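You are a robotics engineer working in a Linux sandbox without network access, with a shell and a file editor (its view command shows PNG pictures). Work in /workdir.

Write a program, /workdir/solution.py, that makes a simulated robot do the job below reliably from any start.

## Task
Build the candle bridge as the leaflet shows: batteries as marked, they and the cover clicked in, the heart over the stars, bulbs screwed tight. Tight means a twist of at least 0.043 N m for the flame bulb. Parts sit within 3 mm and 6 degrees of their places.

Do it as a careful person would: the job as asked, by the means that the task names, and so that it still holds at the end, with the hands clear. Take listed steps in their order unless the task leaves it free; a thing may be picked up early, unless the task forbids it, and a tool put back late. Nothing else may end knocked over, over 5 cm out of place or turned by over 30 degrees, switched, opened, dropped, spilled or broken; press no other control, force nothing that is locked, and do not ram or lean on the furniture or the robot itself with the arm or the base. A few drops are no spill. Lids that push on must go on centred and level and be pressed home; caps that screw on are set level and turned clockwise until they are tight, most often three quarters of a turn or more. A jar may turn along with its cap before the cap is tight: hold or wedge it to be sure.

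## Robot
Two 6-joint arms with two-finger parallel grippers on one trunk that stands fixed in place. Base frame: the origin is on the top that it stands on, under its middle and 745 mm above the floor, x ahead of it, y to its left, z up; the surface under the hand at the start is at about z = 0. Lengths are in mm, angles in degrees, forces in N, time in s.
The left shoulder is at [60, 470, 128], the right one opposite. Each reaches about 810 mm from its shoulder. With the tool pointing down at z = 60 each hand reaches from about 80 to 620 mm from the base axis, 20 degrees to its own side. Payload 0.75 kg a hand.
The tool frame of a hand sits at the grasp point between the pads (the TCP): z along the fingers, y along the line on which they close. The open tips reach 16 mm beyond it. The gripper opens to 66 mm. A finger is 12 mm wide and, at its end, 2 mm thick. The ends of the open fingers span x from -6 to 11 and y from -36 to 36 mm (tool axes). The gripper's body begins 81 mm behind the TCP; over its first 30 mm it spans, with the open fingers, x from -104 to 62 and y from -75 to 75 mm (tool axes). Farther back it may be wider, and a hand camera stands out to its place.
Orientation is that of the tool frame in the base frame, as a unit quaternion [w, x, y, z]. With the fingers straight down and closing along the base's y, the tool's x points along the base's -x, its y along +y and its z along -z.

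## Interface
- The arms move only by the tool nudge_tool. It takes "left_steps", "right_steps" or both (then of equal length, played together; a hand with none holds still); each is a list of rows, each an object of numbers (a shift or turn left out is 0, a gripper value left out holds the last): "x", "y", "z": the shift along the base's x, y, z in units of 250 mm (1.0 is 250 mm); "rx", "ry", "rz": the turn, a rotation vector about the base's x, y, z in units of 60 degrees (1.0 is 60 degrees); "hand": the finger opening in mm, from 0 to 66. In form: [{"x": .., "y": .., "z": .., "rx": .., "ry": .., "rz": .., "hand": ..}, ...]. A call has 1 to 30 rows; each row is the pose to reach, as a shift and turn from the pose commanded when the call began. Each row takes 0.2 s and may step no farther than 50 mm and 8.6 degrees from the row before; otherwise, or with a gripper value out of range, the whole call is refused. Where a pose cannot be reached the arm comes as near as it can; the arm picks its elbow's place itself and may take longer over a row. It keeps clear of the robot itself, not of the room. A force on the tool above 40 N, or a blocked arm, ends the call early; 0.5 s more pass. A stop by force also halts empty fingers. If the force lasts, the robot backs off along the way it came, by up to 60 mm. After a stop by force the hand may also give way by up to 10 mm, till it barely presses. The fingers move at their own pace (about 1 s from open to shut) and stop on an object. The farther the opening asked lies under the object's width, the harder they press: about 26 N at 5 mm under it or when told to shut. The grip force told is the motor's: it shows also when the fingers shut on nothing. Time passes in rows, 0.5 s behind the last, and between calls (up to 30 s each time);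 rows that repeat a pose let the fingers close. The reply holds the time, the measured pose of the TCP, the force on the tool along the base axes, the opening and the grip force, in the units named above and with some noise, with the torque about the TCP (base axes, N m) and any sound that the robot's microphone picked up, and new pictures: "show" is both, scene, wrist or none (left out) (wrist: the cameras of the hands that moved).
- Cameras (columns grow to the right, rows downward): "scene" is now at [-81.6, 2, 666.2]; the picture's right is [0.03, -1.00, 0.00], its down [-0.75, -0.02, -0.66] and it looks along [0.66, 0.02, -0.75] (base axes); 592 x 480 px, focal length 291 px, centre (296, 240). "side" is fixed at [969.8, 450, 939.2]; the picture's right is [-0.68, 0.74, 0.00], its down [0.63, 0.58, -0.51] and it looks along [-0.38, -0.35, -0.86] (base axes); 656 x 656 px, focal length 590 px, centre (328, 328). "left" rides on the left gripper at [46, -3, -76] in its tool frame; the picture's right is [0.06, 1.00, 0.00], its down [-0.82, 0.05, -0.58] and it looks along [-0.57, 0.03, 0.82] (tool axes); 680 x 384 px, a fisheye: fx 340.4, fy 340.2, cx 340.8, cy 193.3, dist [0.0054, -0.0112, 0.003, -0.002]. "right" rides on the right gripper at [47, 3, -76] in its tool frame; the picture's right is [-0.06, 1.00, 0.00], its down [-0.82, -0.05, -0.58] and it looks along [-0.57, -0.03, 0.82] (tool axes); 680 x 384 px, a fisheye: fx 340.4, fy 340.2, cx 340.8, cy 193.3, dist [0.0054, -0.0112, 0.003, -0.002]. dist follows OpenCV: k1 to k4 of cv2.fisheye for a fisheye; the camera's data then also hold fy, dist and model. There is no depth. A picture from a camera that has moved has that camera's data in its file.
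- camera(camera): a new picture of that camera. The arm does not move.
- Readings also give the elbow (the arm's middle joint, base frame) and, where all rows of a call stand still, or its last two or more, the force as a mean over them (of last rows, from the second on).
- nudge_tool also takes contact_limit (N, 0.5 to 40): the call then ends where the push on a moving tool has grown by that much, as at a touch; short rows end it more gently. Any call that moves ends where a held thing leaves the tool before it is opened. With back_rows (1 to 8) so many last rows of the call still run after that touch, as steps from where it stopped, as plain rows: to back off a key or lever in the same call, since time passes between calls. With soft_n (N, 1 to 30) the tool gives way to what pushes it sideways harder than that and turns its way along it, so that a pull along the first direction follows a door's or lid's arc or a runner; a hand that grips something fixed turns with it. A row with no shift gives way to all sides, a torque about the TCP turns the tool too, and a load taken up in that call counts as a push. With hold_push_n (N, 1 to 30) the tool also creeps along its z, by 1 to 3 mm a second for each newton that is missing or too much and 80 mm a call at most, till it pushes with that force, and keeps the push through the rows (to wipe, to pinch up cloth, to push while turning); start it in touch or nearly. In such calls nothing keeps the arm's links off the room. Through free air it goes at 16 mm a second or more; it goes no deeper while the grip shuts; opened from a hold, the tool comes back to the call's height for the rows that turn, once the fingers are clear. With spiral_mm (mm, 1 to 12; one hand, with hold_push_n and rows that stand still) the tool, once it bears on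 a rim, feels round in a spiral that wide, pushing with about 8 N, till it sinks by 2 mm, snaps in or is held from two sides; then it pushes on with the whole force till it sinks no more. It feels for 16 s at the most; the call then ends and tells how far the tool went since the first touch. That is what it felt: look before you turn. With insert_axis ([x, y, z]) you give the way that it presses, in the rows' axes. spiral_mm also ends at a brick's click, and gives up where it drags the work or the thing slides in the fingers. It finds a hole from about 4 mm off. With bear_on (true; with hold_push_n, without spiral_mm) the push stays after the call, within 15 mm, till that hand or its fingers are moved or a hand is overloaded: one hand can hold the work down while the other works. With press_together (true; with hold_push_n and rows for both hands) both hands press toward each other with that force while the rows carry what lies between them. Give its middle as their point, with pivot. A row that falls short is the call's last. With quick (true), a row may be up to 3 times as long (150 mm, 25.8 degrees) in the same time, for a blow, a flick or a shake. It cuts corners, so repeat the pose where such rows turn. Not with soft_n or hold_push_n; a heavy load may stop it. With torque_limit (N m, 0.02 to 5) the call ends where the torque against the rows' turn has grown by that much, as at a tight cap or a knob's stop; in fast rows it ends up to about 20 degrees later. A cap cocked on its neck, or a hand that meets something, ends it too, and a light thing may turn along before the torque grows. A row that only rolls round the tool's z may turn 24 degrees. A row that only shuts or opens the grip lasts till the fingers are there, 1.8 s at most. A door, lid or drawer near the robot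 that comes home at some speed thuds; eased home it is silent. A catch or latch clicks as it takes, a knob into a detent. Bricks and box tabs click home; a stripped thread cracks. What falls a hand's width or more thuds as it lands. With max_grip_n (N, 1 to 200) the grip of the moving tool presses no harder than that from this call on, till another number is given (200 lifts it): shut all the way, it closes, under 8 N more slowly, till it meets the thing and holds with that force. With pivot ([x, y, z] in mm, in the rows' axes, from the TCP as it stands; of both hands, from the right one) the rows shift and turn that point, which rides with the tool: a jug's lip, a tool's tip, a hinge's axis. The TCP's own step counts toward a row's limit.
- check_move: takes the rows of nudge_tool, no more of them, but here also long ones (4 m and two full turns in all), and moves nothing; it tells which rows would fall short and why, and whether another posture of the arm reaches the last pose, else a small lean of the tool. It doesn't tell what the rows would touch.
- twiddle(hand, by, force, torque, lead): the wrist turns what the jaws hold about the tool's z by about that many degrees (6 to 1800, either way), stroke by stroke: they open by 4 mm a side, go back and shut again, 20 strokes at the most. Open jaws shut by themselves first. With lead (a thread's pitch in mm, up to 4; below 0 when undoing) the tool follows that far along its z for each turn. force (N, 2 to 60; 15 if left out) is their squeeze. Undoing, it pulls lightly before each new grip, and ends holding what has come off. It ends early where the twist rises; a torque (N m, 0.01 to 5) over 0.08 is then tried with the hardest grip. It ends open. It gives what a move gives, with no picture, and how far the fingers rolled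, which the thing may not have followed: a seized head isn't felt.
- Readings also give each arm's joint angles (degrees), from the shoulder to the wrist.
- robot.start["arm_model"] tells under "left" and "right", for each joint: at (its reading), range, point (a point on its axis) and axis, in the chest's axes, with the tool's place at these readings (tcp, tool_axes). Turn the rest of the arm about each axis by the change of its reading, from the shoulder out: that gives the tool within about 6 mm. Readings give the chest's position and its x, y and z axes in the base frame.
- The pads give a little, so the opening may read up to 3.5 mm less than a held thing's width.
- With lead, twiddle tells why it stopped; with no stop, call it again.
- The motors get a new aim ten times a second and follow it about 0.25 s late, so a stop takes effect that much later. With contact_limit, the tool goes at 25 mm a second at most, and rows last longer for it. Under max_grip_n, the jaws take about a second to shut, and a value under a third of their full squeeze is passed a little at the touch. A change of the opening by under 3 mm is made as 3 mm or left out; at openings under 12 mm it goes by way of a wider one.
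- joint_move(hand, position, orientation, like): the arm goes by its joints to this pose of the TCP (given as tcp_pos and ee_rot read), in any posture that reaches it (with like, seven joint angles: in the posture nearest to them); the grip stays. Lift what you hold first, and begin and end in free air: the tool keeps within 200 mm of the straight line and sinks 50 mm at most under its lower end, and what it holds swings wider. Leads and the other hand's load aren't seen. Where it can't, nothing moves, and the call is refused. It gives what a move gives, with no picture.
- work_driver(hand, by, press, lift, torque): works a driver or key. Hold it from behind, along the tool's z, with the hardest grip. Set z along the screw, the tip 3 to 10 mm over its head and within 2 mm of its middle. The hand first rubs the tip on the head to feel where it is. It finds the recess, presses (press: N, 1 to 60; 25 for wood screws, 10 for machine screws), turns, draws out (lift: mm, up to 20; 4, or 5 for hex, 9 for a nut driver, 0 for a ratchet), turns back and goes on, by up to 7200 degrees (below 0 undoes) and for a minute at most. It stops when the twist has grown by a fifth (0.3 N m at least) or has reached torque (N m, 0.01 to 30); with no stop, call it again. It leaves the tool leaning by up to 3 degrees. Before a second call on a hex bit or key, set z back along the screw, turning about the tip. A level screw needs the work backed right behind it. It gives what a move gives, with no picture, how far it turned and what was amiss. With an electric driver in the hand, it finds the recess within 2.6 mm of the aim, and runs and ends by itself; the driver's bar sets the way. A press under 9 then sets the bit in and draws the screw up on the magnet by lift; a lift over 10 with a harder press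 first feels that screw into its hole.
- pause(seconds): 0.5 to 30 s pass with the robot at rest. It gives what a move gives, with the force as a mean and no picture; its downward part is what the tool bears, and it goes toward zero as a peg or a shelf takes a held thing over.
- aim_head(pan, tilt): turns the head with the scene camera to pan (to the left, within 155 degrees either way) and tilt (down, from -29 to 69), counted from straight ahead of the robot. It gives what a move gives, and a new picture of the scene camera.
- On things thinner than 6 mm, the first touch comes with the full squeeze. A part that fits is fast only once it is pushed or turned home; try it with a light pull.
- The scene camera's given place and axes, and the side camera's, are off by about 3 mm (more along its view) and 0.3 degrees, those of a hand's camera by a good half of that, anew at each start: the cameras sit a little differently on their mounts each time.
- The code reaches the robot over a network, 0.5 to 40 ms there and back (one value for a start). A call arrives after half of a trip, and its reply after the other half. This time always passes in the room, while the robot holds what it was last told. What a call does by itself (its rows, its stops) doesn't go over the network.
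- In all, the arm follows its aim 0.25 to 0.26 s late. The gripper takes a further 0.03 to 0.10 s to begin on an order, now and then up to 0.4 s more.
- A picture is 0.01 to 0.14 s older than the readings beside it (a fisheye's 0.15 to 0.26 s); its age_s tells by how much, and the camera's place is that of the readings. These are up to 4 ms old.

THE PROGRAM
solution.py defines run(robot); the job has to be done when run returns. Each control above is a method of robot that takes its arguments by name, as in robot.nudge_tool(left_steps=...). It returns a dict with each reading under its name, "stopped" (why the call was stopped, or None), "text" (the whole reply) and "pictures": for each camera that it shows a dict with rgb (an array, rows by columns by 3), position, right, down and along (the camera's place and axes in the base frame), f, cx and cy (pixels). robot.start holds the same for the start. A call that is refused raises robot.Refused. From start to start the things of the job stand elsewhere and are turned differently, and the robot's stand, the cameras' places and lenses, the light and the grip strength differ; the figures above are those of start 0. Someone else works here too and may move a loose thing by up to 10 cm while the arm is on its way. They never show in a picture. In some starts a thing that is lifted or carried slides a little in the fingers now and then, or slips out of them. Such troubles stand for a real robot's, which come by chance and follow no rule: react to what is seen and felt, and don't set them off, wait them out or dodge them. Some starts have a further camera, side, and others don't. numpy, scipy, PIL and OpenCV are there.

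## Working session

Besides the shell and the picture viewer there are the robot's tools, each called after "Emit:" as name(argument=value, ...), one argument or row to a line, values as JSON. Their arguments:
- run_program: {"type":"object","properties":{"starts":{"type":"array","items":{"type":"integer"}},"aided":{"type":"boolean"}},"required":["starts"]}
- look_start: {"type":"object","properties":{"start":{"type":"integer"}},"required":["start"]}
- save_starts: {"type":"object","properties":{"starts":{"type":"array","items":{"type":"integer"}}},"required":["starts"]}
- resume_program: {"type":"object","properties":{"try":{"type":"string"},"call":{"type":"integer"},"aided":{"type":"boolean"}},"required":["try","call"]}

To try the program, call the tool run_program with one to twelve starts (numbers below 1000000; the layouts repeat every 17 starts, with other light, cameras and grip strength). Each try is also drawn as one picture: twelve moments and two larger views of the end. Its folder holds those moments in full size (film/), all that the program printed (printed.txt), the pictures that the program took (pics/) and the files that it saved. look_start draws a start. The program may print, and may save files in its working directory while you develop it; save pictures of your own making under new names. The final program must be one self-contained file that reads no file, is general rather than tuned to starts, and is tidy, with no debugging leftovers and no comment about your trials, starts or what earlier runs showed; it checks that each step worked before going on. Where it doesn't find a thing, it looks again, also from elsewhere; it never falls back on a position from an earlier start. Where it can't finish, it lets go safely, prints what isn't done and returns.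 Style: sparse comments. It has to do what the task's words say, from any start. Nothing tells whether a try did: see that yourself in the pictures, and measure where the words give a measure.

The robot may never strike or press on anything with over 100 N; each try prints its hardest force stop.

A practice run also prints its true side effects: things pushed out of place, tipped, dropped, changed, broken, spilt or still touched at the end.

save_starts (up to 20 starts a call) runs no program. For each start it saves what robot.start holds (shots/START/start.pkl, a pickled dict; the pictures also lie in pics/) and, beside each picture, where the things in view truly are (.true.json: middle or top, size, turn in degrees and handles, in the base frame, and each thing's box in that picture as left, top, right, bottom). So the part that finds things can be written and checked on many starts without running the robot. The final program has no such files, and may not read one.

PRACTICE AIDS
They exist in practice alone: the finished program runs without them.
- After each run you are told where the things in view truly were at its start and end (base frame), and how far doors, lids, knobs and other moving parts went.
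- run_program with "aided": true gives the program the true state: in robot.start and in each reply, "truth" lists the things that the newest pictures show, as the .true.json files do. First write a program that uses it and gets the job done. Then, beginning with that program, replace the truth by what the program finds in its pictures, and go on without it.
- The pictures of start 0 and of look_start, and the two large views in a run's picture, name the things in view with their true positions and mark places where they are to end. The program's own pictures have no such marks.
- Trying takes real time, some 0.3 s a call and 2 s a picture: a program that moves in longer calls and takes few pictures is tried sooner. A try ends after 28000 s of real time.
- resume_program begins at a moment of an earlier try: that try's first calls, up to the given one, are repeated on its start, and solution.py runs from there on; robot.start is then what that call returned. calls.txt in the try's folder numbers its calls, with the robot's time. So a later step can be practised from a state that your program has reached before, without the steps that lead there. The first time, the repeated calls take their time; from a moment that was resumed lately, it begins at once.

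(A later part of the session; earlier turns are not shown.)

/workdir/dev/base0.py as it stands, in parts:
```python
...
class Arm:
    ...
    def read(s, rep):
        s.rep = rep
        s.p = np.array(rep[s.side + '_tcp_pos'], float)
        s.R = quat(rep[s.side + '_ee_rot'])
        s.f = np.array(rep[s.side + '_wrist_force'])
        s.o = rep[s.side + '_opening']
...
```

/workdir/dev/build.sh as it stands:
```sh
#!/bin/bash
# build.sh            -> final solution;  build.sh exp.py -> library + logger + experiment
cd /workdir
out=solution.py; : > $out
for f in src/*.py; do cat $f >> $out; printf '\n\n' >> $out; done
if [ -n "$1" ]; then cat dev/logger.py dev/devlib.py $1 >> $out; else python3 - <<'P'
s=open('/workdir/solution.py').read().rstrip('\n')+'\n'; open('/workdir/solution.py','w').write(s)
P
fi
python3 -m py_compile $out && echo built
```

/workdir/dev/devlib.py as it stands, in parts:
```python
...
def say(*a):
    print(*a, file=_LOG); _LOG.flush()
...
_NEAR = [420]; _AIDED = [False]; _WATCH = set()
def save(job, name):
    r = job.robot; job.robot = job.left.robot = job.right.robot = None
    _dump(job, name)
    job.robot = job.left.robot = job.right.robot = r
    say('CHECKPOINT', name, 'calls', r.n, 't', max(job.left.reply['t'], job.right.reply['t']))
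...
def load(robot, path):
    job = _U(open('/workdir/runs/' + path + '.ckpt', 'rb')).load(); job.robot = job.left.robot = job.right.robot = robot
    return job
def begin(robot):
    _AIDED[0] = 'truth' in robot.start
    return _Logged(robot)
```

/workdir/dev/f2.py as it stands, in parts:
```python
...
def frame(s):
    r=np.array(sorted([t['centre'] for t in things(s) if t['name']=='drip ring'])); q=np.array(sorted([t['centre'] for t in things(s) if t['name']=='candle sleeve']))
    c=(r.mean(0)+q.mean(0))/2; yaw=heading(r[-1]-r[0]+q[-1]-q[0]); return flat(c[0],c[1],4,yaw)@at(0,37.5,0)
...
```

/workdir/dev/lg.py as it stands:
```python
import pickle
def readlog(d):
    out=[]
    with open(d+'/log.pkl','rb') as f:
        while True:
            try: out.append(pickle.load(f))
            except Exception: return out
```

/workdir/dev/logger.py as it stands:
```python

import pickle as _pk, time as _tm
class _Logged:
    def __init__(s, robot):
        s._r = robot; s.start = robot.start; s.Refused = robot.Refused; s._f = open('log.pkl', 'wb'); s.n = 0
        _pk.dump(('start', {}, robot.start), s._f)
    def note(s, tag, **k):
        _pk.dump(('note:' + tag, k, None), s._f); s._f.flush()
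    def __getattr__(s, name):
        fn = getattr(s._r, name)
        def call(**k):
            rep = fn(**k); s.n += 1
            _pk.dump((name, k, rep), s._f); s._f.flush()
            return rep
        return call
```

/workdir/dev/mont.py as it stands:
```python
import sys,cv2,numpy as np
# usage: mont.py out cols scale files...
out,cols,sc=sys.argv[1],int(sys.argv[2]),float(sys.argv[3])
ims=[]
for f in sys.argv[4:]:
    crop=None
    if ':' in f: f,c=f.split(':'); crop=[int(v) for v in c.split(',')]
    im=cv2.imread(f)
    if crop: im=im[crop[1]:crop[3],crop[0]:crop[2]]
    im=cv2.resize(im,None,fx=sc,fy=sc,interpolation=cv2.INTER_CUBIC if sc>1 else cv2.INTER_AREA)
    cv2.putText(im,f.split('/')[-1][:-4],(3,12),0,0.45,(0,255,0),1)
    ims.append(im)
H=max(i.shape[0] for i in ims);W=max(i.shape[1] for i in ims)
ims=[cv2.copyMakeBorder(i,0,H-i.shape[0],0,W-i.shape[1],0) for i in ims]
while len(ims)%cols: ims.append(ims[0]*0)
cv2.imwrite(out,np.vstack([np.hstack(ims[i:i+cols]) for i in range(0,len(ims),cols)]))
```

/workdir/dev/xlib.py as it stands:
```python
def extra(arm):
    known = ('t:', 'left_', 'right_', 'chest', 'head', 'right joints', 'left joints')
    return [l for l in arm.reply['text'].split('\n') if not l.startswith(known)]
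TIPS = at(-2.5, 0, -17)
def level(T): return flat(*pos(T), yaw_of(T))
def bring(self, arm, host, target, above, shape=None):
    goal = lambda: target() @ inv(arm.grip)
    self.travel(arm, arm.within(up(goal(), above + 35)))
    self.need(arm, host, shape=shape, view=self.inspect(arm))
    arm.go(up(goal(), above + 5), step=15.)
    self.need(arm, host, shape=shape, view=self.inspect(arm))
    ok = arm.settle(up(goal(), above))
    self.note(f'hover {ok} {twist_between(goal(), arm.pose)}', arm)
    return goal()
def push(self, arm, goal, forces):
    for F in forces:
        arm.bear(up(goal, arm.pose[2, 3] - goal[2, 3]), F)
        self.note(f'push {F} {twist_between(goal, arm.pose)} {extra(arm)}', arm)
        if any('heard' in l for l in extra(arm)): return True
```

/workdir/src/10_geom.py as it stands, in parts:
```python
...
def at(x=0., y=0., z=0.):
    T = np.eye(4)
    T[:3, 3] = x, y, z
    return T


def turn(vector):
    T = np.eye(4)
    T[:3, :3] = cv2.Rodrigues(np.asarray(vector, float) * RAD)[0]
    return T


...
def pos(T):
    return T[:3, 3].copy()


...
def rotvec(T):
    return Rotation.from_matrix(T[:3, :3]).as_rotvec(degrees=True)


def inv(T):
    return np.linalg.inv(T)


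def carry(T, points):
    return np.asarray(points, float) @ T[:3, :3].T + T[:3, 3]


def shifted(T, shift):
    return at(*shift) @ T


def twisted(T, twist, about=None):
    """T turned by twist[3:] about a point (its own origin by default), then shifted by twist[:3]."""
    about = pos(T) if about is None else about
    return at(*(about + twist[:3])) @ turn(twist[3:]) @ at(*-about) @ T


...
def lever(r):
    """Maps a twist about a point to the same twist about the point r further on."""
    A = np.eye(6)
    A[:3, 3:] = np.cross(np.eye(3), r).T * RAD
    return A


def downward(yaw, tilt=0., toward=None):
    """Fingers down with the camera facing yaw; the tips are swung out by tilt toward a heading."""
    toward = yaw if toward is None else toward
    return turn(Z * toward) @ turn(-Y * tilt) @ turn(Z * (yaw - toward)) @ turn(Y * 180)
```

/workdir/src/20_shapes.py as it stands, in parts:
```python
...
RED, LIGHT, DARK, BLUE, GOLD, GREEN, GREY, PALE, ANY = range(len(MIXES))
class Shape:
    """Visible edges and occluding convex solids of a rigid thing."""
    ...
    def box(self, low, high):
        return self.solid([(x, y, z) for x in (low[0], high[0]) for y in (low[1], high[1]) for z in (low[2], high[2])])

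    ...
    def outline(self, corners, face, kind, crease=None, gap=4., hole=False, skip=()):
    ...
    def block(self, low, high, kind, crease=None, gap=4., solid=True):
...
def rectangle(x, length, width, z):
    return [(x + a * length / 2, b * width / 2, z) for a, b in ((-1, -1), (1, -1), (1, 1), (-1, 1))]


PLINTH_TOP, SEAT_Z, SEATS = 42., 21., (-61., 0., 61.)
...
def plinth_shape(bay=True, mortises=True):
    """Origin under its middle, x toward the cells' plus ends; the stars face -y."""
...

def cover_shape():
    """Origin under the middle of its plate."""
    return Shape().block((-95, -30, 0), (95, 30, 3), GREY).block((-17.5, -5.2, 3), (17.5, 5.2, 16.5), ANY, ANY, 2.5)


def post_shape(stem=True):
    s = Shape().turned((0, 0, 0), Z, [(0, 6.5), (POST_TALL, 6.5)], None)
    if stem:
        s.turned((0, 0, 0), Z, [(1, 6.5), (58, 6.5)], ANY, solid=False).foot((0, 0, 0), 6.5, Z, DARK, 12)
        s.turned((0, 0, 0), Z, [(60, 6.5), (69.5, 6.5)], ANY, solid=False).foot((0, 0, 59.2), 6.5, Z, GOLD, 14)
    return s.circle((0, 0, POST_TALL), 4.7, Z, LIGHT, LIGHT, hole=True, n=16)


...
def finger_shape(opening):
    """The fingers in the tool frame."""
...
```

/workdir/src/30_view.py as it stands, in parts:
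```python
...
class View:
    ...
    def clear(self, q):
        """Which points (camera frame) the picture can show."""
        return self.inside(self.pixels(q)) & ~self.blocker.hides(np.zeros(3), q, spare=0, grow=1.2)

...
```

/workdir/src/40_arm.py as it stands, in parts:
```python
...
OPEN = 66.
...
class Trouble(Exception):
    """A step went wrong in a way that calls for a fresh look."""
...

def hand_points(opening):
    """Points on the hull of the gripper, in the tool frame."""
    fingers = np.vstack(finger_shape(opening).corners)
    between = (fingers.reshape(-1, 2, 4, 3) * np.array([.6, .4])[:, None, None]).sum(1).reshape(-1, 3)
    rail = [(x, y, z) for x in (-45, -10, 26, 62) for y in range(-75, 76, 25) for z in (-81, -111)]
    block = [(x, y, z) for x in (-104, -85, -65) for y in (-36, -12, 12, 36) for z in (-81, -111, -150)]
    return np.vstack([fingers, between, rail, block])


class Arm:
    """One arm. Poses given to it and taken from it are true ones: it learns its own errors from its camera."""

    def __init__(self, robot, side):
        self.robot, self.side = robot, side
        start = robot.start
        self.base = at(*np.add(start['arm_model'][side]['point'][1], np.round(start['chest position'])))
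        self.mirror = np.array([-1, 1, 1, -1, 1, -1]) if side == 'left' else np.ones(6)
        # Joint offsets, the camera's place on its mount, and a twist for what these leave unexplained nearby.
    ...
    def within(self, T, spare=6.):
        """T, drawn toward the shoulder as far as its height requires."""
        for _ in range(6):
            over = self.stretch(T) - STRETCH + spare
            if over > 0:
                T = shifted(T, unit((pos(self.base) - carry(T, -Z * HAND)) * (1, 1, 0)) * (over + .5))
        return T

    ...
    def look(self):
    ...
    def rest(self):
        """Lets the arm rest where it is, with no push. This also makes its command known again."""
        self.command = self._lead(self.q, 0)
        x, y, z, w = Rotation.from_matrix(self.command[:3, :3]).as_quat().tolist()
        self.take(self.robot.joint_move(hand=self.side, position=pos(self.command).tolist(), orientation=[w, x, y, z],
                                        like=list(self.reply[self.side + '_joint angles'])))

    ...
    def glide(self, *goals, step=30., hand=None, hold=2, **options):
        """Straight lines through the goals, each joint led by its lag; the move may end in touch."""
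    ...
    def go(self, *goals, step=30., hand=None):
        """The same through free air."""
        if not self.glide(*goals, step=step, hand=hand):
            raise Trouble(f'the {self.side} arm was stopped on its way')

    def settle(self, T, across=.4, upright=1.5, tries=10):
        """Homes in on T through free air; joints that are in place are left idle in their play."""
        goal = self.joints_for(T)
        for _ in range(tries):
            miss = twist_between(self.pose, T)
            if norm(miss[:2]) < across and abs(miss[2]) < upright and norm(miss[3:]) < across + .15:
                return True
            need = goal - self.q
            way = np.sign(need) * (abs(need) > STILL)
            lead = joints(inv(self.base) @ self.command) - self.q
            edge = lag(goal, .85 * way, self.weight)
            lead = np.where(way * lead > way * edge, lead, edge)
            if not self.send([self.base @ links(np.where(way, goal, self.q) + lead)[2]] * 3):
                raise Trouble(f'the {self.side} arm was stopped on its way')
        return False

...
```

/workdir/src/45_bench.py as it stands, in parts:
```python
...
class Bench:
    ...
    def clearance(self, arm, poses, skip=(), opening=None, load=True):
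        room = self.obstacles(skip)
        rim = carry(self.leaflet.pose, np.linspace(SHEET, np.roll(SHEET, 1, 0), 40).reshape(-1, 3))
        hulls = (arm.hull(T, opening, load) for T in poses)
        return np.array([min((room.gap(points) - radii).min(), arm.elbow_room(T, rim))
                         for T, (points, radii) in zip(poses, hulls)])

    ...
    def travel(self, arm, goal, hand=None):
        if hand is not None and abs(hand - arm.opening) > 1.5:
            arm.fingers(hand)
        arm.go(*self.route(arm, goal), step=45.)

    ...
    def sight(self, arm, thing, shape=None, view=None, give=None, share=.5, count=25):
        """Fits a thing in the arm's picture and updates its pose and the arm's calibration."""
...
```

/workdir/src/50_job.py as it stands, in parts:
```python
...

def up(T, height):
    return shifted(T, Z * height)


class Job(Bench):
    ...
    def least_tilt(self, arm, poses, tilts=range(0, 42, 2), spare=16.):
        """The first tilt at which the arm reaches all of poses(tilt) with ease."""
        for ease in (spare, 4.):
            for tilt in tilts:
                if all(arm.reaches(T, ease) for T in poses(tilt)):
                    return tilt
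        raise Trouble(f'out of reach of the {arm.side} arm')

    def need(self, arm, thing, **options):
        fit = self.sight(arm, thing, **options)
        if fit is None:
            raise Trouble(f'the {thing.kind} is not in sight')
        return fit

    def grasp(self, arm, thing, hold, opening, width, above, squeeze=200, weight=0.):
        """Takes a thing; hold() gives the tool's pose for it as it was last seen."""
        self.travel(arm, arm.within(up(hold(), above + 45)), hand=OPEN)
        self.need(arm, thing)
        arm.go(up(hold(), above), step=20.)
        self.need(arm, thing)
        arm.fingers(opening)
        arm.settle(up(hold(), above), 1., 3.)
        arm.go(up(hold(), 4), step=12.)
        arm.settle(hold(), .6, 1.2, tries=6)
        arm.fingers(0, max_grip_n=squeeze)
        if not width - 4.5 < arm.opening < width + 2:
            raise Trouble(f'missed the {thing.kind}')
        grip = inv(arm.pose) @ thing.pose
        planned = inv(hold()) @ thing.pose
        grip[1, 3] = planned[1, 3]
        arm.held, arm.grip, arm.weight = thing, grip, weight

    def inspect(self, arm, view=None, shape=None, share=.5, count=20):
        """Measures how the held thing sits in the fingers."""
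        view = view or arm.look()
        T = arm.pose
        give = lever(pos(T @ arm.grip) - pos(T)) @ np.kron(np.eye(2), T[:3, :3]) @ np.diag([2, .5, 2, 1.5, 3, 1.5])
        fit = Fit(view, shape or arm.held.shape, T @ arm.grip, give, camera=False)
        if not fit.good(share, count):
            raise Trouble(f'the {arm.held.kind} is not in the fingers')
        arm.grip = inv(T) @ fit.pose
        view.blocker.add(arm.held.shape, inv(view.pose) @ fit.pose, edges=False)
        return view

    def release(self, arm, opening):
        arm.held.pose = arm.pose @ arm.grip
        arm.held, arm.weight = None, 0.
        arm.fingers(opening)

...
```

```bash
cd /workdir; cat > dev/n.sh <<'E'
#!/bin/bash
sed -n "/${2:-.}/,\$p" /workdir/runs/$1/notes.txt | sed -E 's/\[ +/[/g; s/ +/ /g; s/ None//' | cut -c1-${3:-200} | awk '/^ ?truth/{sub(/^ ?truth/," T");printf "%s\n",$0;next}{printf "\n%s",$0}' | grep -v '^$'
E
chmod +x dev/n.sh; dev/n.sh 014_start10; cat > dev/m5.py <<'E'
from tools import *
import sys
run,side,a,b=sys.argv[1],sys.argv[2],int(sys.argv[3]),int(sys.argv[4])
L=readlog('runs/'+run)
for i,(n,k,r) in enumerate(L):
    if r and side+'_tcp_pos' in r and a<=i<=b:
        st=k.get(side+'_steps'); 
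        print(i,n[:5],len(st) if st else '',np.array([st[-1][c]*m for c,m in zip(('x','y','z','rx','ry','rz'),(250,250,250,60,60,60))]).round(1) if st else '',r[side+'_tcp_pos'],r[side+'_joint angles'],r.get(side+'_mean force',r[side+'_wrist_force']),r[side+'_opening'],r['stopped'])
E
python3 dev/m5.py 014_start10 right 56 70
```

```text
push 4 [0.1 -0.1 5. -0.1 0.1 0. ] [] right at [309.8 116. 54. ] F [0.7 1.1 7.9] tq [-0.19, 0.05, 0.03] open 11.9 0.8 T plinth[310 43 21] y89 t0; battery[310 43 21] y90 t11; battery[311 104 23] y89 t13;
push 8 [-0.3 -0. 1.4 -0.2 0.1 0. ] ['heard: snap'] right at [309.5 116.1 50.5] F [-2.9 -4.7 8.5] tq [0.34, -0.1, -0.05] open 12.5 2.0 T plinth[310 43 21] y89 t0; battery[310 43 21] y90 t11; battery[311 104 21] y89 t11;
 fit 1 sight<need 68/68 sc 0.31 moved [4.1 1.2 0. 0. 0. 0.1] cam [-0. 0.1 -1.7 -0.1 0.1 0. ]
 fit 2 sight<need 64/66 sc 0.21 moved [0.6 0.6 0. -0. -0. 0.1] cam [-0.1 -0.2 -0.1 0. 0. -0. ]
 fit 3 inspect<run 26/46 sc 0.30 moved [-0. 0.7 -0.5 0.4 -0. -0.1] cam [0. 0. 0. 0. -0. -0.]
 fit 4 inspect<bring 42/46 sc 0.36 moved [-0.1 -0.6 0.6 -0.6 0.1 -0.1] cam [0. 0. 0. 0. -0. -0.]
 fit 5 sight<need 178/193 sc 0.32 moved [0. 0.5 -0. 0. -0. 0. ] cam [0.1 -0.1 1.3 0. 0. -0. ]
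 fit 6 inspect<bring 38/46 sc 0.43 moved [-0. 0.1 -0.1 -0.1 0. -0.2] cam [0. 0. 0. 0. 0. -0.]
 fit 7 sight<need 165/180 sc 0.26 moved [-0.2 -0.6 -0. 0. -0. -0. ] cam [0.1 0.2 0. -0. 0. -0. ]
hover True [-0.3 0.1 30.6 0. 0.1 0. ] right at [308.1 -15.2 62.6] F [-3.5 -6.5 -4.6] tq [0.28, -0.07, -0.03] open 24.6 31.3 T plinth[310 43 21] y89 t0; battery[309 -17 51] y90 t8; battery[310 43 21] y90 t11; battery[311 104 21] y89 t11;
push 4 [0.8 -0.2 9.1 0.1 -0.2 -0.1] [] right at [309.2 -15.6 41.1] F [1.4 2.4 8.1] tq [-0.12, 0.16, -0.01] open 24.6 31.0 T plinth[310 44 21] y89 t0; battery[310 -17 29] y90 t8; battery[310 44 21] y90 t11; battery[311 105 21] y89 t11;
push 8 [0.3 -0.4 5.5 0. -0. -0.1] [] right at [308.7 -15.7 37.4] F [2.3 4.6 8.3] tq [-0.21, 0.07, 0.01] open 24.6 30.4 T plinth[310 44 21] y89 t0; battery[309 -17 25] y90 t8; battery[310 44 21] y90 t11; battery[311 105 21] y89 t11;
push 12 [0.4 -0.4 1.2 0. -0.1 -0.1] ['heard: snap'] right at [308.8 -15.8 33.2] F [4. 7.3 12. ] tq [-0.28, 0.21, -0.02] open 24.6 30.9 T plinth[310 44 21] y89 t0; battery[309 -17 21] y89 t8; battery[310 44 21] y90 t11; battery[311 105 21] y89 t11;
CHECKPOINT cells calls 57 t 249.8
tilt 6
 fit 8 sight<need 92/124 sc 0.56 moved [2. 0.6 -0. 0. -0. 0.1] cam [0.1 0. -0.1 -0.1 0.2 -0. ]
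 fit 9 sight<need 85/130 sc 0.48 moved [-0.5 0.4 0. -0. 0. 0.3] cam [0.1 -0.4 -0.1 0.2 -0. -0. ]
56 nudge 9 [ 0.8 -0.4 53.5  0.6 -0.6 -0.2] [312.4, -21.2, 76.9] [60.3, 33.2, 0.0, 70.3, 1.0, 73.8, -29.9] [-0.19, 0.24, -6.29] 29.5 None
58 nudge 3 [ 0.  0.  0. -0.  0.  0.] [312.2, -21.7, 77.2] [60.3, 33.2, 0.0, 70.2, 1.0, 74.1, -29.9] [-5.12, -8.55, -1.83] 65.7 None
59 nudge 30 [ 158.6 -255.1   14.    -1.6    2.9   92.5] [470.6, -272.0, 106.9] [25.1, 26.3, 0.0, 76.3, 1.6, 84.1, -157.3] [-5.02, -2.1, 0.29] 65.7 None
61 nudge 6 [ -0.6   1.4 -49.2   0.    0.4   0.3] [472.5, -271.2, 63.0] [25.1, 29.0, 0.0, 80.4, 1.5, 77.0, -157.7] [2.43, 1.16, 3.93] 65.7 None
63 nudge 3 [ 0.  0.  0. -0.  0.  0.] [472.4, -271.7, 62.0] [25.1, 29.1, 0.0, 80.5, 1.4, 77.0, -157.6] [0.59, 0.18, 3.79] 27.6 None
64 nudge 3 [-1.   1.7  0.3 -0.3  0.2  0.3] [471.6, -270.2, 61.3] [25.3, 29.2, 0.0, 80.6, 1.4, 76.9, -157.4] [2.35, 1.1, 3.7] 27.6 None
65 nudge 6 [  1.2  -2.2 -26.2   0.1  -0.2  -0.1] [475.9, -265.4, 54.5] [25.9, 29.2, 0.0, 81.7, 0.6, 73.5, -155.5] [2.81, 4.89, 26.56] 27.6 None
66 nudge 3 [ -5.   -5.7 -23.   -0.    2.7   1.2] [476.4, -265.3, 54.5] [26.0, 29.2, 0.0, 81.7, 0.5, 73.2, -155.5] [-6.73, 3.18, 39.36] 27.6 stopped in row 3 (right hand): the force on the tool passed its limit at 48 N (the readings are from after the stop); the commanded pose is now the measured one
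67 joint   [476.2, -265.8, 54.6] [26.0, 29.2, 0.0, 81.7, 0.4, 73.4, -155.5] [-0.3, -0.5, -1.1] 27.6 None
```

```bash
cd /workdir
tail -3 runs/014_start10/calls.txt; python3 - <<'E'
p='/workdir/src/40_arm.py'; s=open(p).read()
old=s[s.index('def hand_points('):s.index('class Arm:')]
new='''def hand_points(opening):
    """Points on the hull of the gripper, in the tool frame."""
    fingers = np.vstack(finger_shape(opening).corners).reshape(-1, 2, 4, 3)
    points = [np.linspace(fingers[:, 0], fingers[:, 1], 4).reshape(-1, 3)]
    for x, long, wide, top in ((8.5, 107, 150, -111), (-74.5, 59, 72, -150)):
        face = np.array(rectangle(x, long, wide, -81))
        rim = np.linspace(face, np.roll(face, 1, 0), 14, endpoint=False).reshape(-1, 3)
        points += [rim, (rim[::3] + face.mean(0)) / 2, rim[::3] * (1, 1, 0) + Z * top]
    return np.vstack(points)


'''
s=s.replace(old,new)
s=s.replace('''            lead = np.where(way * lead > way * edge, lead, edge)
''','''            lead = edge + way * np.clip(way * (lead - edge), 0, .5)
''')
open(p,'w').write(s)
E
cat dev/xlib.py > dev/x7.py; cat >> dev/x7.py <<'E'
def run(robot):
    j = load(begin(robot), '014_start10/cells'); _AIDED[0] = True
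    arm, plinth = j.right, j.plinth
    for c, x in zip(j.cells, SEATS): c.pose = plinth.pose @ at(x, 0, SEAT_Z)
    _WATCH.update(['candle plinth', 'battery cover']); _NEAR[0] = 900
    cover = j.cover
    hold = lambda T, t, lean: level(T) @ at(z=5.5) @ turn(X * lean) @ downward(0, t) @ TIPS
    cover.pose = cover.pose @ turn(Z * 180)
    tilt = j.least_tilt(arm, lambda t: [up(hold(plinth.pose @ at(z=42), t, 0), 30)]); say('tilt', tilt)
    say([(l, j.clearance(arm, [up(hold(cover.pose, tilt, l), h) for h in (0, 15, 30, 50, 75)], skip=[cover], opening=28)) for l in (0, 6, 9, 12, 15)])
    j.grasp(arm, cover, lambda: hold(cover.pose, tilt, 11), 28, 10.4, 30, weight=.4)
    j.note('gripped', arm)
    arm.go(shifted(arm.pose, (0, 10, 30)), step=15.); j.inspect(arm); j.note('lifted', arm)
    goal = bring(j, arm, plinth, lambda: plinth.pose @ at(0, 0, 42), 14, shape=plinth_shape(bay=False))
    arm.glide(up(goal, 3), step=4.); arm.look(); push(j, arm, goal, (2, 4, 8, 12, 16, 20, 24, 28)); arm.look()
    arm.rest(); j.release(arm, 28); arm.go(up(arm.pose, 45), step=10.); arm.fingers(OPEN); arm.look(); j.note('cover'); save(j, 'cover')
E
dev/build.sh dev/x7.py
```

```text
217 265.6 s nudge_tool
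218 266.6 s nudge_tool
219 267.4 s joint_move
built
```

Emit:
resume_program(
  try="014_start10",
  call=209,
  aided=true,
)

```text
start 10: the program crashed; ended at 268 s after 10 calls; force stops 0; side effects: bridge cover is still touched; picture: runs/015_start10/film.png
truly, at the start (base frame, mm): candle plinth middle [423.0, 65.0, 21.0], turned 83.0 degrees; stepped arch middle [474.0, -346.0, 101.0], turned -178.0 degrees; drip ring middle [614.0, 331.0, 10.0], turned 94.0 degrees; candle sleeve middle [609.0, 406.0, 37.0], turned 94.0 degrees; drip ring middle [551.0, 326.0, 10.0], turned 94.0 degrees; candle sleeve middle [545.0, 401.0, 37.0], turned 94.0 degrees; drip ring middle [487.0, 321.0, 10.0], turned 94.0 degrees; candle sleeve middle [481.0, 396.0, 37.0], turned 94.0 degrees; drip ring middle [423.0, 317.0, 10.0], turned 94.0 degrees; candle sleeve middle [417.0, 391.0, 37.0], turned 94.0 degrees; drip ring middle [359.0, 312.0, 10.0], turned 94.0 degrees; candle sleeve middle [354.0, 387.0, 37.0], turned 94.0 degrees; blue battery middle [585.0, -182.0, 17.0], turned 92.0 degrees; blue battery middle [515.0, -184.0, 17.0], turned 92.0 degrees; blue battery middle [445.0, -187.0, 17.0], turned 92.0 degrees; battery cover middle [471.0, -269.0, 15.0], turned -178.0 degrees
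truly, at the end (base frame, mm): candle plinth middle [310.0, 44.0, 21.0], turned 89.0 degrees; stepped arch middle [475.0, -346.0, 101.0], turned -178.0 degrees; drip ring middle [614.0, 331.0, 10.0], turned 94.0 degrees; candle sleeve middle [609.0, 406.0, 37.0], turned 94.0 degrees; drip ring middle [551.0, 326.0, 10.0], turned 94.0 degrees; candle sleeve middle [545.0, 401.0, 37.0], turned 94.0 degrees; drip ring middle [487.0, 321.0, 10.0], turned 94.0 degrees; candle sleeve middle [481.0, 396.0, 37.0], turned 94.0 degrees; drip ring middle [423.0, 317.0, 10.0], turned 94.0 degrees; candle sleeve middle [417.0, 391.0, 37.0], turned 94.0 degrees; drip ring middle [359.0, 312.0, 10.0], turned 94.0 degrees; candle sleeve middle [354.0, 387.0, 37.0], turned 94.0 degrees; blue battery middle [309.0, -17.0, 21.0], turned 89.0 degrees; blue battery middle [310.0, 44.0, 21.0], turned 90.0 degrees; blue battery middle [311.0, 105.0, 21.0], turned 89.0 degrees; battery cover middle [473.0, -267.0, 15.0], turned -177.0 degrees
Traceback (most recent call last):
  File "solution.py", line 1172, in run
    j.grasp(arm, cover, lambda: hold(cover.pose, tilt, 11), 28, 10.4, 30, weight=.4)
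    ~~~~~~~^^^^^^^^^^^^^^^^^^^^^^^^^^^^^^^^^^^^^^^^^^^^^^^^^^^^^^^^^^^^^^^^^^^^^^^^^
  File "solution.py", line 1011, in grasp
    raise Trouble(f'missed the {thing.kind}')
<run_path>.Trouble: missed the cover
```

```bash
cd /workdir; dev/n.sh 015_start10 . 400; python3 dev/m5.py 015_start10 right 0 70; python3 dev/mont.py tmp/a.png 1 .8 runs/015_start10/fit002.jpg
```

```text
tilt 6
[(0, array([-10.5, -3.9, -4.5, -4.5, -4.5])), (6, array([-0.1, 4.6, 5.3, 5.3, 5.8])), (9, array([5.3, 7.8, 10.4, 10.4, 11.2])), (12, array([8.9, 10.8, 15.7, 15.7, 16.8])), (15, array([8. , 16.5, 21.1, 21.1, 22.5]))]
 fit 1 sight<need 100/120 sc 0.54 moved [1.7 0.4 -0. 0. -0. 0.2] cam [0. 0.1 0.4 -0.1 0.1 -0. ]
 fit 2 sight<need 94/124 sc 0.49 moved [0.2 0.3 0. -0. 0. 0.1] cam [0. -0.2 -0.6 0.1 0.1 -0. ]
0 start   [312.5, -20.9, 76.8] [60.3, 33.2, 0.0, 70.3, 1.0, 73.8, -29.9] [-0.2, -0.3, -5.8] 29.5 None
1 nudge 3 [ 0.  0.  0. -0.  0.  0.] [312.3, -21.4, 77.2] [60.3, 33.2, 0.0, 70.2, 1.0, 74.1, -29.9] [-5.21, -8.76, -1.8] 65.7 None
2 nudge 30 [ 158.5 -251.8   14.4  -10.4   11.4   91.6] [471.4, -268.7, 107.5] [29.4, 30.3, 0.0, 70.5, -7.7, 90.9, -150.9] [1.71, 1.22, 1.86] 65.7 None
4 nudge 6 [ -0.1  -0.2 -49.6   0.    0.4   0.1] [472.7, -268.4, 62.5] [29.4, 32.7, 0.0, 75.1, -7.8, 83.7, -150.3] [2.24, 1.34, 4.28] 65.7 None
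6 nudge 3 [0. 0. 0. 0. 0. 0.] [472.1, -269.3, 61.6] [29.4, 32.7, 0.0, 75.3, -7.9, 83.6, -150.3] [2.72, 1.77, 4.04] 27.6 None
7 nudge 3 [ 1.4  3.7  2.8  0.  -0.2  0.7] [472.3, -268.9, 60.9] [29.4, 33.0, 0.0, 75.0, -7.9, 83.9, -150.5] [-11.73, -7.38, -1.16] 27.6 None
8 nudge 6 [ -1.5  -2.  -28.2  -0.1   0.2  -0.3] [472.3, -268.6, 37.2] [29.4, 34.4, 0.0, 77.3, -7.9, 79.9, -150.0] [2.67, 1.15, 4.28] 27.6 None
9 nudge 3 [ 0.5  1.9 -5.5  0.1  0.1  0.2] [472.9, -268.2, 32.5] [29.4, 34.9, 0.0, 77.3, -7.9, 79.4, -150.1] [-2.22, -1.36, 5.55] 27.4 None
10 nudge 3 [ 0.  0.  0.  0.  0. -0.] [473.2, -267.3, 32.0] [29.5, 35.0, 0.0, 77.3, -7.9, 79.2, -150.3] [0.09, 0.1, 6.86] 12.5 None
```

View /workdir/tmp/a.png

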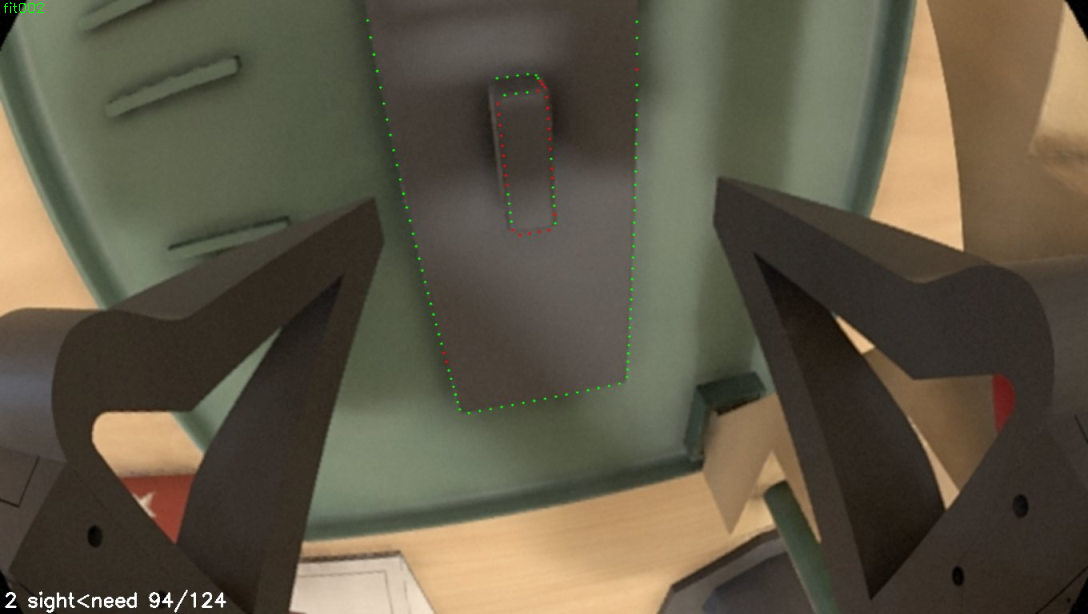

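```bash
cd /workdir; sed -i 's/block((-17.5, -5.2, 3), (17.5, 5.2, 16.5), ANY, ANY, 2.5)/block((-18, -7, 3), (18, 7, 17), ANY, ANY, 4)/' src/20_shapes.py
sed -i 's/, 28, 10.4, 30, weight/, 32, 14, 30, weight/; s/    cover = j.cover$/    cover = j.cover; cover.shape = cover_shape()/; s/j.release(arm, 28)/j.release(arm, 32)/' dev/x7.py
cat >> dev/x7.py <<'E'
    _WATCH.clear(); _WATCH.update(['candle plinth', 'stepped arch'])
    arch = j.arch
    hold = lambda T, t: level(T) @ at(z=87) @ downward(0, t) @ TIPS
    tilt = j.least_tilt(arm, lambda t: [up(hold(plinth.pose @ at(z=42), t), 32)]); say('tilt', tilt)
    say(j.clearance(arm, [up(hold(arch.pose, tilt), h) for h in (0, 15, 30, 50, 75)], opening=44))
    j.grasp(arm, arch, lambda: hold(arch.pose, tilt), 44, 24, 40, weight=1.6)
    j.note('gripped', arm)
    arm.go(shifted(arm.pose, (0, 0, 30)), step=10.); j.inspect(arm); j.note('lifted', arm); save(j, 'archup')
    goal = bring(j, arm, plinth, lambda: plinth.pose @ at(0, 0, 42), 25, shape=plinth_shape(bay=False)); save(j, 'archover')
    arm.glide(up(goal, 15), step=3.); arm.look(); j.note('low', arm); push(j, arm, goal, (2, 4, 8, 12, 16)); arm.look()
E
dev/build.sh dev/x7.py
```

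```text
built
```

Emit:
resume_program(
  try="014_start10",
  call=209,
  aided=true,
)

```text
start 10: the program crashed; ended at 276 s after 15 calls; force stops 0; side effects: bridge cover is still touched; picture: runs/016_start10/film.png
truly, at the start (base frame, mm): candle plinth middle [423.0, 65.0, 21.0], turned 83.0 degrees; stepped arch middle [474.0, -346.0, 101.0], turned -178.0 degrees; drip ring middle [614.0, 331.0, 10.0], turned 94.0 degrees; candle sleeve middle [609.0, 406.0, 37.0], turned 94.0 degrees; drip ring middle [551.0, 326.0, 10.0], turned 94.0 degrees; candle sleeve middle [545.0, 401.0, 37.0], turned 94.0 degrees; drip ring middle [487.0, 321.0, 10.0], turned 94.0 degrees; candle sleeve middle [481.0, 396.0, 37.0], turned 94.0 degrees; drip ring middle [423.0, 317.0, 10.0], turned 94.0 degrees; candle sleeve middle [417.0, 391.0, 37.0], turned 94.0 degrees; drip ring middle [359.0, 312.0, 10.0], turned 94.0 degrees; candle sleeve middle [354.0, 387.0, 37.0], turned 94.0 degrees; blue battery middle [585.0, -182.0, 17.0], turned 92.0 degrees; blue battery middle [515.0, -184.0, 17.0], turned 92.0 degrees; blue battery middle [445.0, -187.0, 17.0], turned 92.0 degrees; battery cover middle [471.0, -269.0, 15.0], turned -178.0 degrees
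truly, at the end (base frame, mm): candle plinth middle [310.0, 44.0, 21.0], turned 89.0 degrees; stepped arch middle [475.0, -346.0, 101.0], turned -178.0 degrees; drip ring middle [614.0, 331.0, 10.0], turned 94.0 degrees; candle sleeve middle [609.0, 406.0, 37.0], turned 94.0 degrees; drip ring middle [551.0, 326.0, 10.0], turned 94.0 degrees; candle sleeve middle [545.0, 401.0, 37.0], turned 94.0 degrees; drip ring middle [487.0, 321.0, 10.0], turned 94.0 degrees; candle sleeve middle [481.0, 396.0, 37.0], turned 94.0 degrees; drip ring middle [423.0, 317.0, 10.0], turned 94.0 degrees; candle sleeve middle [417.0, 391.0, 37.0], turned 94.0 degrees; drip ring middle [359.0, 312.0, 10.0], turned 94.0 degrees; candle sleeve middle [354.0, 387.0, 37.0], turned 94.0 degrees; blue battery middle [309.0, -17.0, 21.0], turned 89.0 degrees; blue battery middle [310.0, 44.0, 21.0], turned 90.0 degrees; blue battery middle [311.0, 105.0, 21.0], turned 89.0 degrees; battery cover middle [308.0, 38.0, 97.0], turned 89.0 degrees
Traceback (most recent call last):
  File "solution.py", line 1175, in run
    goal = bring(j, arm, plinth, lambda: plinth.pose @ at(0, 0, 42), 14, shape=plinth_shape(bay=False))
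  File "solution.py", line 1151, in bring
    self.need(arm, host, shape=shape, view=self.inspect(arm))
                                           ~~~~~~~~~~~~^^^^^
  File "solution.py", line 1024, in inspect
    raise Trouble(f'the {arm.held.kind} is not in the fingers')
<run_path>.Trouble: the cover is not in the fingers
```

```bash
cd /workdir; dev/n.sh 016_start10 . 230
```

```text
tilt 6
[(0, array([-10.5, -3.9, -4.5, -4.5, -4.5])), (6, array([-0.1, 4.6, 5.3, 5.3, 5.8])), (9, array([5.3, 7.8, 10.4, 10.4, 11.2])), (12, array([8.9, 10.8, 15.7, 15.7, 16.8])), (15, array([8. , 16.5, 21.1, 21.1, 22.5]))]
 fit 1 sight<need 80/105 sc 0.44 moved [1.5 0.5 -0. 0. -0. 0.2] cam [0.1 -0.1 0.2 -0. 0.2 -0. ]
 fit 2 sight<need 89/109 sc 0.45 moved [-0.3 0.3 0. -0. -0. 0. ] cam [0.2 -0.3 -0.4 0.1 0.1 0. ]
gripped right at [471.4 -261.6 30.5] F [3.3 2.6 8.5] tq [0.2, 0.08, -0.06] open 12.5 31.0 T plinth[310 44 21] y89 t0; cover[472 -267 15] y-178 t1;
 fit 3 inspect<run 27/50 sc 0.37 moved [0.7 -1.1 1.9 -2.4 -0.6 -0.3] cam [0. 0. 0. -0. 0. 0.]
lifted right at [471.3 -251.8 60.4] F [0.2 -0.2 -7.2] tq [0.11, -0.31, 0.06] open 11.1 30.9 T plinth[310 44 21] y89 t0; cover[472 -258 46] y-178 t9;
 fit 4 inspect<bring 25/51 sc 0.39 moved [0.5 0.1 -0.2 0.6 0.3 -0.2] cam [0. 0. 0. 0. 0. -0.]
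```

```bash
cd /workdir; python3 dev/mont.py tmp/a.png 2 .6 runs/016_start10/fit002.jpg runs/016_start10/fit003.jpg runs/016_start10/fit004.jpg
```

```text
(no output)
```

View /workdir/tmp/a.png

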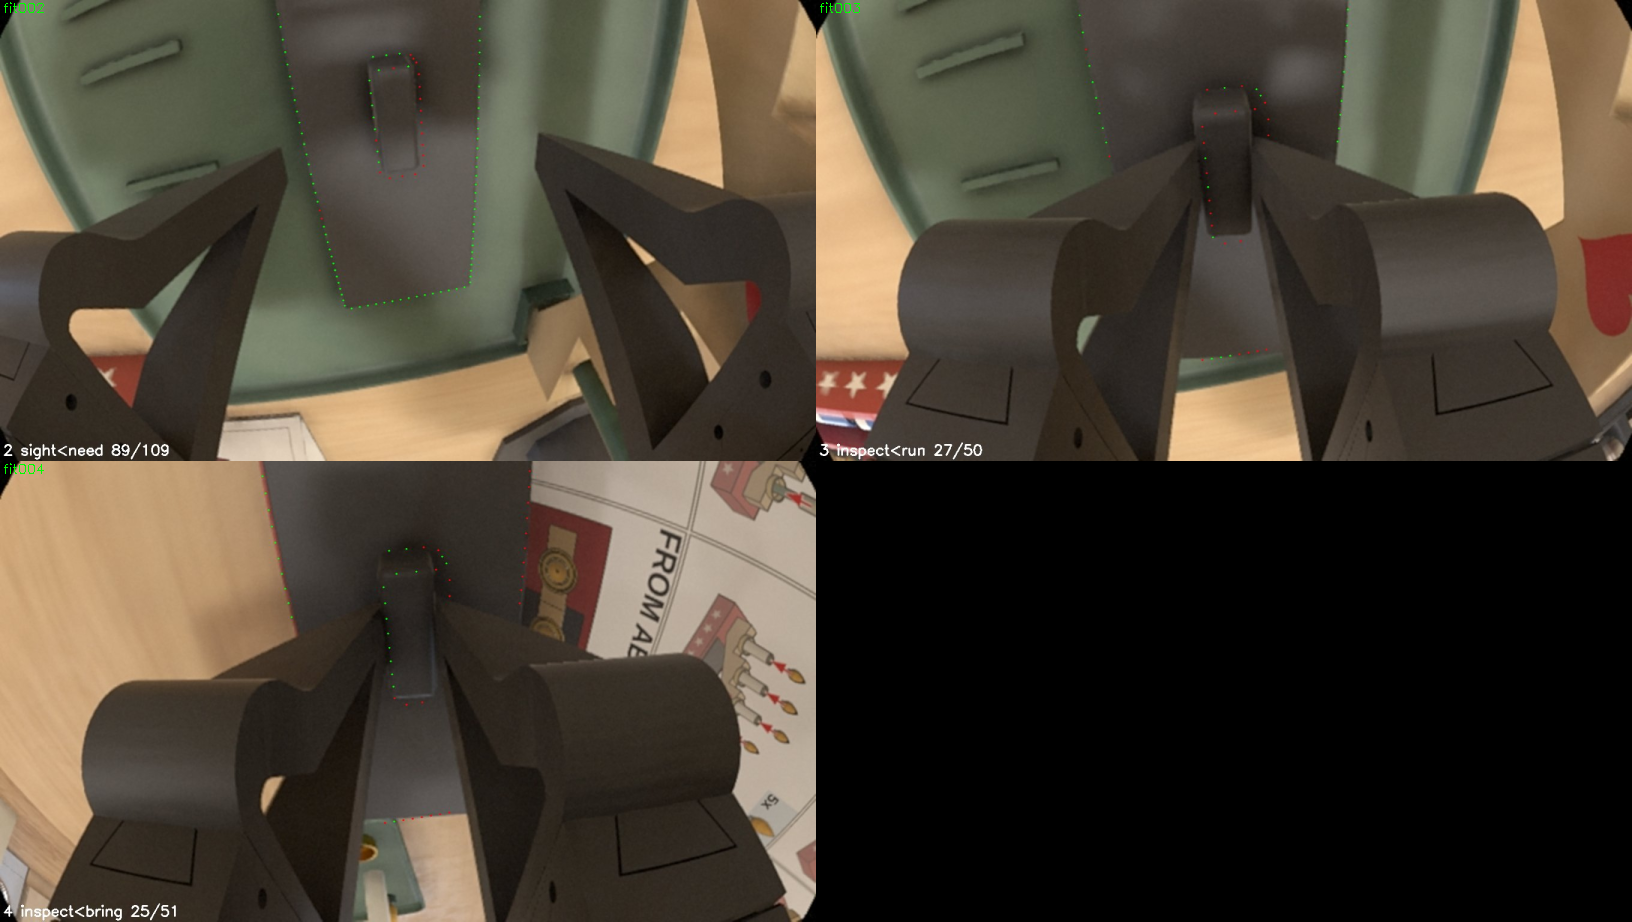

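```bash
cd /workdir; python3 - <<'E'
p='/workdir/src/20_shapes.py'; s=open(p).read()
old=s[s.index('def cover_shape('):s.index('def post_shape(')]
new='''def cover_shape(kind=GREY):
    """Origin under the middle of its plate."""
    s = Shape().outline(rectangle(0, 190, 60, 2.8), Z, kind, kind, gap=3).box((-95, -30, -4), (95, 30, 3))
    return s.block((-17.5, -5.4, 3), (17.5, 5.4, 16.5), ANY, gap=3)


'''
s=s.replace(old,new); open(p,'w').write(s)
p='/workdir/src/50_job.py'; s=open(p).read()
old=s[s.index('    def grasp('):s.index('    def inspect(')]
new='''    def grasp(self, arm, thing, hold, opening, width, above, squeeze=200, weight=0., lean=0.):
        """Takes a thing; hold() gives the tool's pose for it as it was last seen."""
        def aim(height=0.):
            return up(hold() @ at(*PINCH) @ turn(X * lean) @ at(*-PINCH), height)
        self.travel(arm, arm.within(aim(above + 45)), hand=OPEN)
        self.need(arm, thing)
        arm.go(aim(above), step=20.)
        self.need(arm, thing)
        arm.fingers(opening)
        arm.settle(aim(above), 1., 3.)
        arm.go(aim(4), step=12.)
        arm.settle(aim(), .6, 1.2, tries=6)
        arm.fingers(0, max_grip_n=squeeze)
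        if not width - 4.5 < arm.opening < width + 2:
            raise Trouble(f'missed the {thing.kind}')
        # The jaws centre and square the thing; what remains of the miss is a slide and a turn between them.
        miss = inv(arm.pose) @ hold()
        slip = np.r_[carry(miss, PINCH) - PINCH, rotvec(miss)] * (1, 0, 1, 0, 1, 0)
        arm.held, arm.grip, arm.weight = thing, twisted(inv(hold()) @ thing.pose, slip, PINCH), weight

'''
s=s.replace(old,new).replace('def up(T','PINCH = np.array([2.5, 0, 12])\n\n\ndef up(T')
s=s.replace("lever(pos(T @ arm.grip) - pos(T))","lever(pos(T @ arm.grip) - carry(T, PINCH))").replace("np.diag([2, .5, 2, 1.5, 3, 1.5])","np.diag([2, .5, 2, 2, 3, 1.5])")
open(p,'w').write(s)
p='/workdir/dev/x7.py'; s=open(p).read()
s=s.replace("hold(cover.pose, tilt, 11), 32, 14, 30, weight=.4)","hold(cover.pose, tilt, 0), 30, 12, 30, weight=.4, lean=-11); cover.shape = cover_shape(ANY)")
s=s.replace("""    self.need(arm, host, shape=shape, view=self.inspect(arm))
    arm.go(up(goal(), above + 5), step=15.)
""","""    self.sight(arm, host, shape=shape, view=self.inspect(arm))
    arm.go(up(goal(), above), step=15.)
""")
open(p,'w').write(s)
E
dev/build.sh dev/x7.py
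```

```text
built
```

Emit:
resume_program(
  try="014_start10",
  call=209,
  aided=true,
)

```text
start 10: the program crashed; ended at 342 s after 70 calls; force stops 0; side effects: bridge arch is still touched; picture: runs/017_start10/film.png
truly, at the start (base frame, mm): candle plinth middle [423.0, 65.0, 21.0], turned 83.0 degrees; stepped arch middle [474.0, -346.0, 101.0], turned -178.0 degrees; drip ring middle [614.0, 331.0, 10.0], turned 94.0 degrees; candle sleeve middle [609.0, 406.0, 37.0], turned 94.0 degrees; drip ring middle [551.0, 326.0, 10.0], turned 94.0 degrees; candle sleeve middle [545.0, 401.0, 37.0], turned 94.0 degrees; drip ring middle [487.0, 321.0, 10.0], turned 94.0 degrees; candle sleeve middle [481.0, 396.0, 37.0], turned 94.0 degrees; drip ring middle [423.0, 317.0, 10.0], turned 94.0 degrees; candle sleeve middle [417.0, 391.0, 37.0], turned 94.0 degrees; drip ring middle [359.0, 312.0, 10.0], turned 94.0 degrees; candle sleeve middle [354.0, 387.0, 37.0], turned 94.0 degrees; blue battery middle [585.0, -182.0, 17.0], turned 92.0 degrees; blue battery middle [515.0, -184.0, 17.0], turned 92.0 degrees; blue battery middle [445.0, -187.0, 17.0], turned 92.0 degrees; battery cover middle [471.0, -269.0, 15.0], turned -178.0 degrees
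truly, at the end (base frame, mm): candle plinth middle [310.0, 44.0, 21.0], turned 89.0 degrees; stepped arch middle [311.0, 42.0, 141.0], turned 89.0 degrees; drip ring middle [614.0, 331.0, 10.0], turned 94.0 degrees; candle sleeve middle [609.0, 406.0, 37.0], turned 94.0 degrees; drip ring middle [551.0, 326.0, 10.0], turned 94.0 degrees; candle sleeve middle [545.0, 401.0, 37.0], turned 94.0 degrees; drip ring middle [487.0, 321.0, 10.0], turned 94.0 degrees; candle sleeve middle [481.0, 396.0, 37.0], turned 94.0 degrees; drip ring middle [423.0, 317.0, 10.0], turned 94.0 degrees; candle sleeve middle [417.0, 391.0, 37.0], turned 94.0 degrees; drip ring middle [359.0, 312.0, 10.0], turned 94.0 degrees; candle sleeve middle [354.0, 387.0, 37.0], turned 94.0 degrees; blue battery middle [309.0, -17.0, 21.0], turned 89.0 degrees; blue battery middle [310.0, 44.0, 21.0], turned 90.0 degrees; blue battery middle [311.0, 105.0, 21.0], turned 89.0 degrees; battery cover middle [310.0, 44.0, 48.0], turned 90.0 degrees
Traceback (most recent call last):
  File "solution.py", line 1192, in run
    goal = bring(j, arm, plinth, lambda: plinth.pose @ at(0, 0, 42), 25, shape=plinth_shape(bay=False)); save(j, 'archover')
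  File "solution.py", line 1159, in bring
    self.need(arm, host, shape=shape, view=self.inspect(arm))
    ~~~~~~~~~^^^^^^^^^^^^^^^^^^^^^^^^^^^^^^^^^^^^^^^^^^^^^^^^
  File "solution.py", line 1000, in need
    raise Trouble(f'the {thing.kind} is not in sight')
<run_path>.Trouble: the plinth is not in sight
```

```bash
cd /workdir; dev/n.sh 017_start10 "fit 1" 230
```

```text
 fit 1 sight<need 113/122 sc 0.50 moved [1.9 0.2 -0. 0. -0. -0. ] cam [-0. 0.2 0.3 -0.2 0. -0. ]
 fit 2 sight<need 121/127 sc 0.48 moved [-0. 0.5 0. 0. -0. 0.2] cam [0.1 -0.1 -0.5 -0. 0.1 -0. ]
gripped right at [473. -263.8 32.1] F [0.5 1. -0.1] tq [0.26, -0.25, 0.02] open 12.2 31.1 T plinth[310 44 21] y89 t0; cover[473 -270 15] y-178 t1;
 fit 3 inspect<run 53/67 sc 0.40 moved [1.4 0.9 0.6 0.8 0.6 -0.3] cam [0. 0. 0. -0. 0. 0.]
lifted right at [472.9 -253.6 61.7] F [0.9 -0. -6.9] tq [0.09, -0.28, 0.07] open 11.1 30.6 T plinth[310 44 21] y89 t0; cover[473 -260 45] y-178 t8;
 fit 4 inspect<bring 54/66 sc 0.48 moved [-0.3 0.6 -0.3 -0.3 -1.1 0.1] cam [0. 0. 0. -0. 0. -0.]
 fit 5 sight<bring 0/0 sc inf moved [0.4 -0.3 -0. -0. 0. -0.1] cam [-0.1 0.1 0.1 0. 0. 0. ]
 fit 6 inspect<bring 53/73 sc 0.41 moved [1. -0.8 3.3 -1.4 -2.1 -0.2] cam [0. 0. 0. 0. 0. -0.]
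 fit 7 sight<need 27/30 sc 0.35 moved [0.6 0.4 -0. -0. -0. -0.1] cam [-0.1 -0.1 0.1 0. 0. 0. ]
hover True [0.2 -0.2 14.9 -0.1 -0.1 -0.2] right at [310. 46.2 77. ] F [-2.1 -3.6 -1.4] tq [-0.26, 0.11, 0.04] open 10.9 30.8 T plinth[310 44 21] y89 t0; cover[310 44 60] y89 t3;
push 2 [0.7 0.3 5.5 0.2 -0.3 0.1] [] right at [310.5 46.7 67.7] F [5.3 9.6 7.2] tq [-0.12, -0.21, 0.0] open 11.1 31.3 T plinth[310 44 21] y89 t0; cover[310 45 50] y90 t2;
push 4 [0.5 0.3 5. 0.1 -0.4 0. ] [] right at [310.3 46.7 67.2] F [4.1 7. 9.7] tq [-0.39, -0.13, 0.0] open 11.1 30.9 T plinth[310 44 21] y89 t0; cover[310 45 50] y90 t1;
push 8 [0.5 -0.2 3.7 -0.1 -0.3 0. ] [] right at [310.3 46.2 65.9] F [-5.8 -10.6 8.9] tq [0.3, -0.45, -0.05] open 11.1 31.1 T plinth[310 44 21] y89 t0; cover[310 44 49] y90 t1;
push 12 [0.4 0.1 2.6 0. -0.2 0. ] ['heard: snap'] right at [310.2 46.5 64.8] F [-3.1 -4.6 14.3] tq [0.29, -0.43, -0.06] open 11.2 31.2 T plinth[310 44 21] y89 t0; cover[310 44 48] y90 t0;
cover T plinth[310 44 21] y89 t0; cover[310 44 48] y90 t0;
CHECKPOINT cover calls 49 t 309.8
tilt 14
[9.9 9.9 11.2 16.2 16.2]
 fit 8 sight<need 169/180 sc 0.31 moved [3.4 1.3 -0. -0. -0. 0.1] cam [-0.1 -0.4 0. 0.3 0.1 0. ]
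 fit 9 sight<need 94/104 sc 0.47 moved [-0.4 0. 0. -0. 0. 0.1] cam [0. -0.1 0. 0.1 -0.1 -0. ]
gripped right at [478.3 -341.5 126.7] F [1.9 0.6 -0.5] tq [-0.04, -0.01, 0.0] open 23.8 31.0 T plinth[310 44 21] y89 t0; arch[475 -346 101] y-178 t0;
 fit 10 inspect<run 50/73 sc 0.42 moved [0.9 -0.9 -0.7 -0.5 -1.2 -0.2] cam [0. 0. 0. -0. 0. -0.]
lifted right at [479. -341.4 154.7] F [1.1 1. -9.3] tq [0.03, -0.31, 0.02] open 23.8 31.3 T plinth[310 44 21] y89 t0; arch[475 -346 129] y-178 t0;
CHECKPOINT archup calls 66 t 333.1
 fit 11 inspect<bring 53/73 sc 0.50 moved [-0.1 0.6 -0.4 0.1 0. -0.2] cam [0. 0. 0. 0. -0. -0.]
 fit 12 sight<bring 8/8 sc 0.10 moved [-0.3 0. 0. -0. -0. -0. ] cam [0.1 -0. -0. 0. -0. 0. ]
 fit 13 inspect<bring 51/71 sc 0.45 moved [1.5 -0.3 0.4 -0. -0.9 -0.3] cam [0. 0. 0. 0. -0. 0.]
 fit 14 sight<need 12/12 sc 0.10 moved [-0.5 0. 0. 0. -0. 0.1] cam [0.1 -0. -0. -0. -0. -0. ]
```

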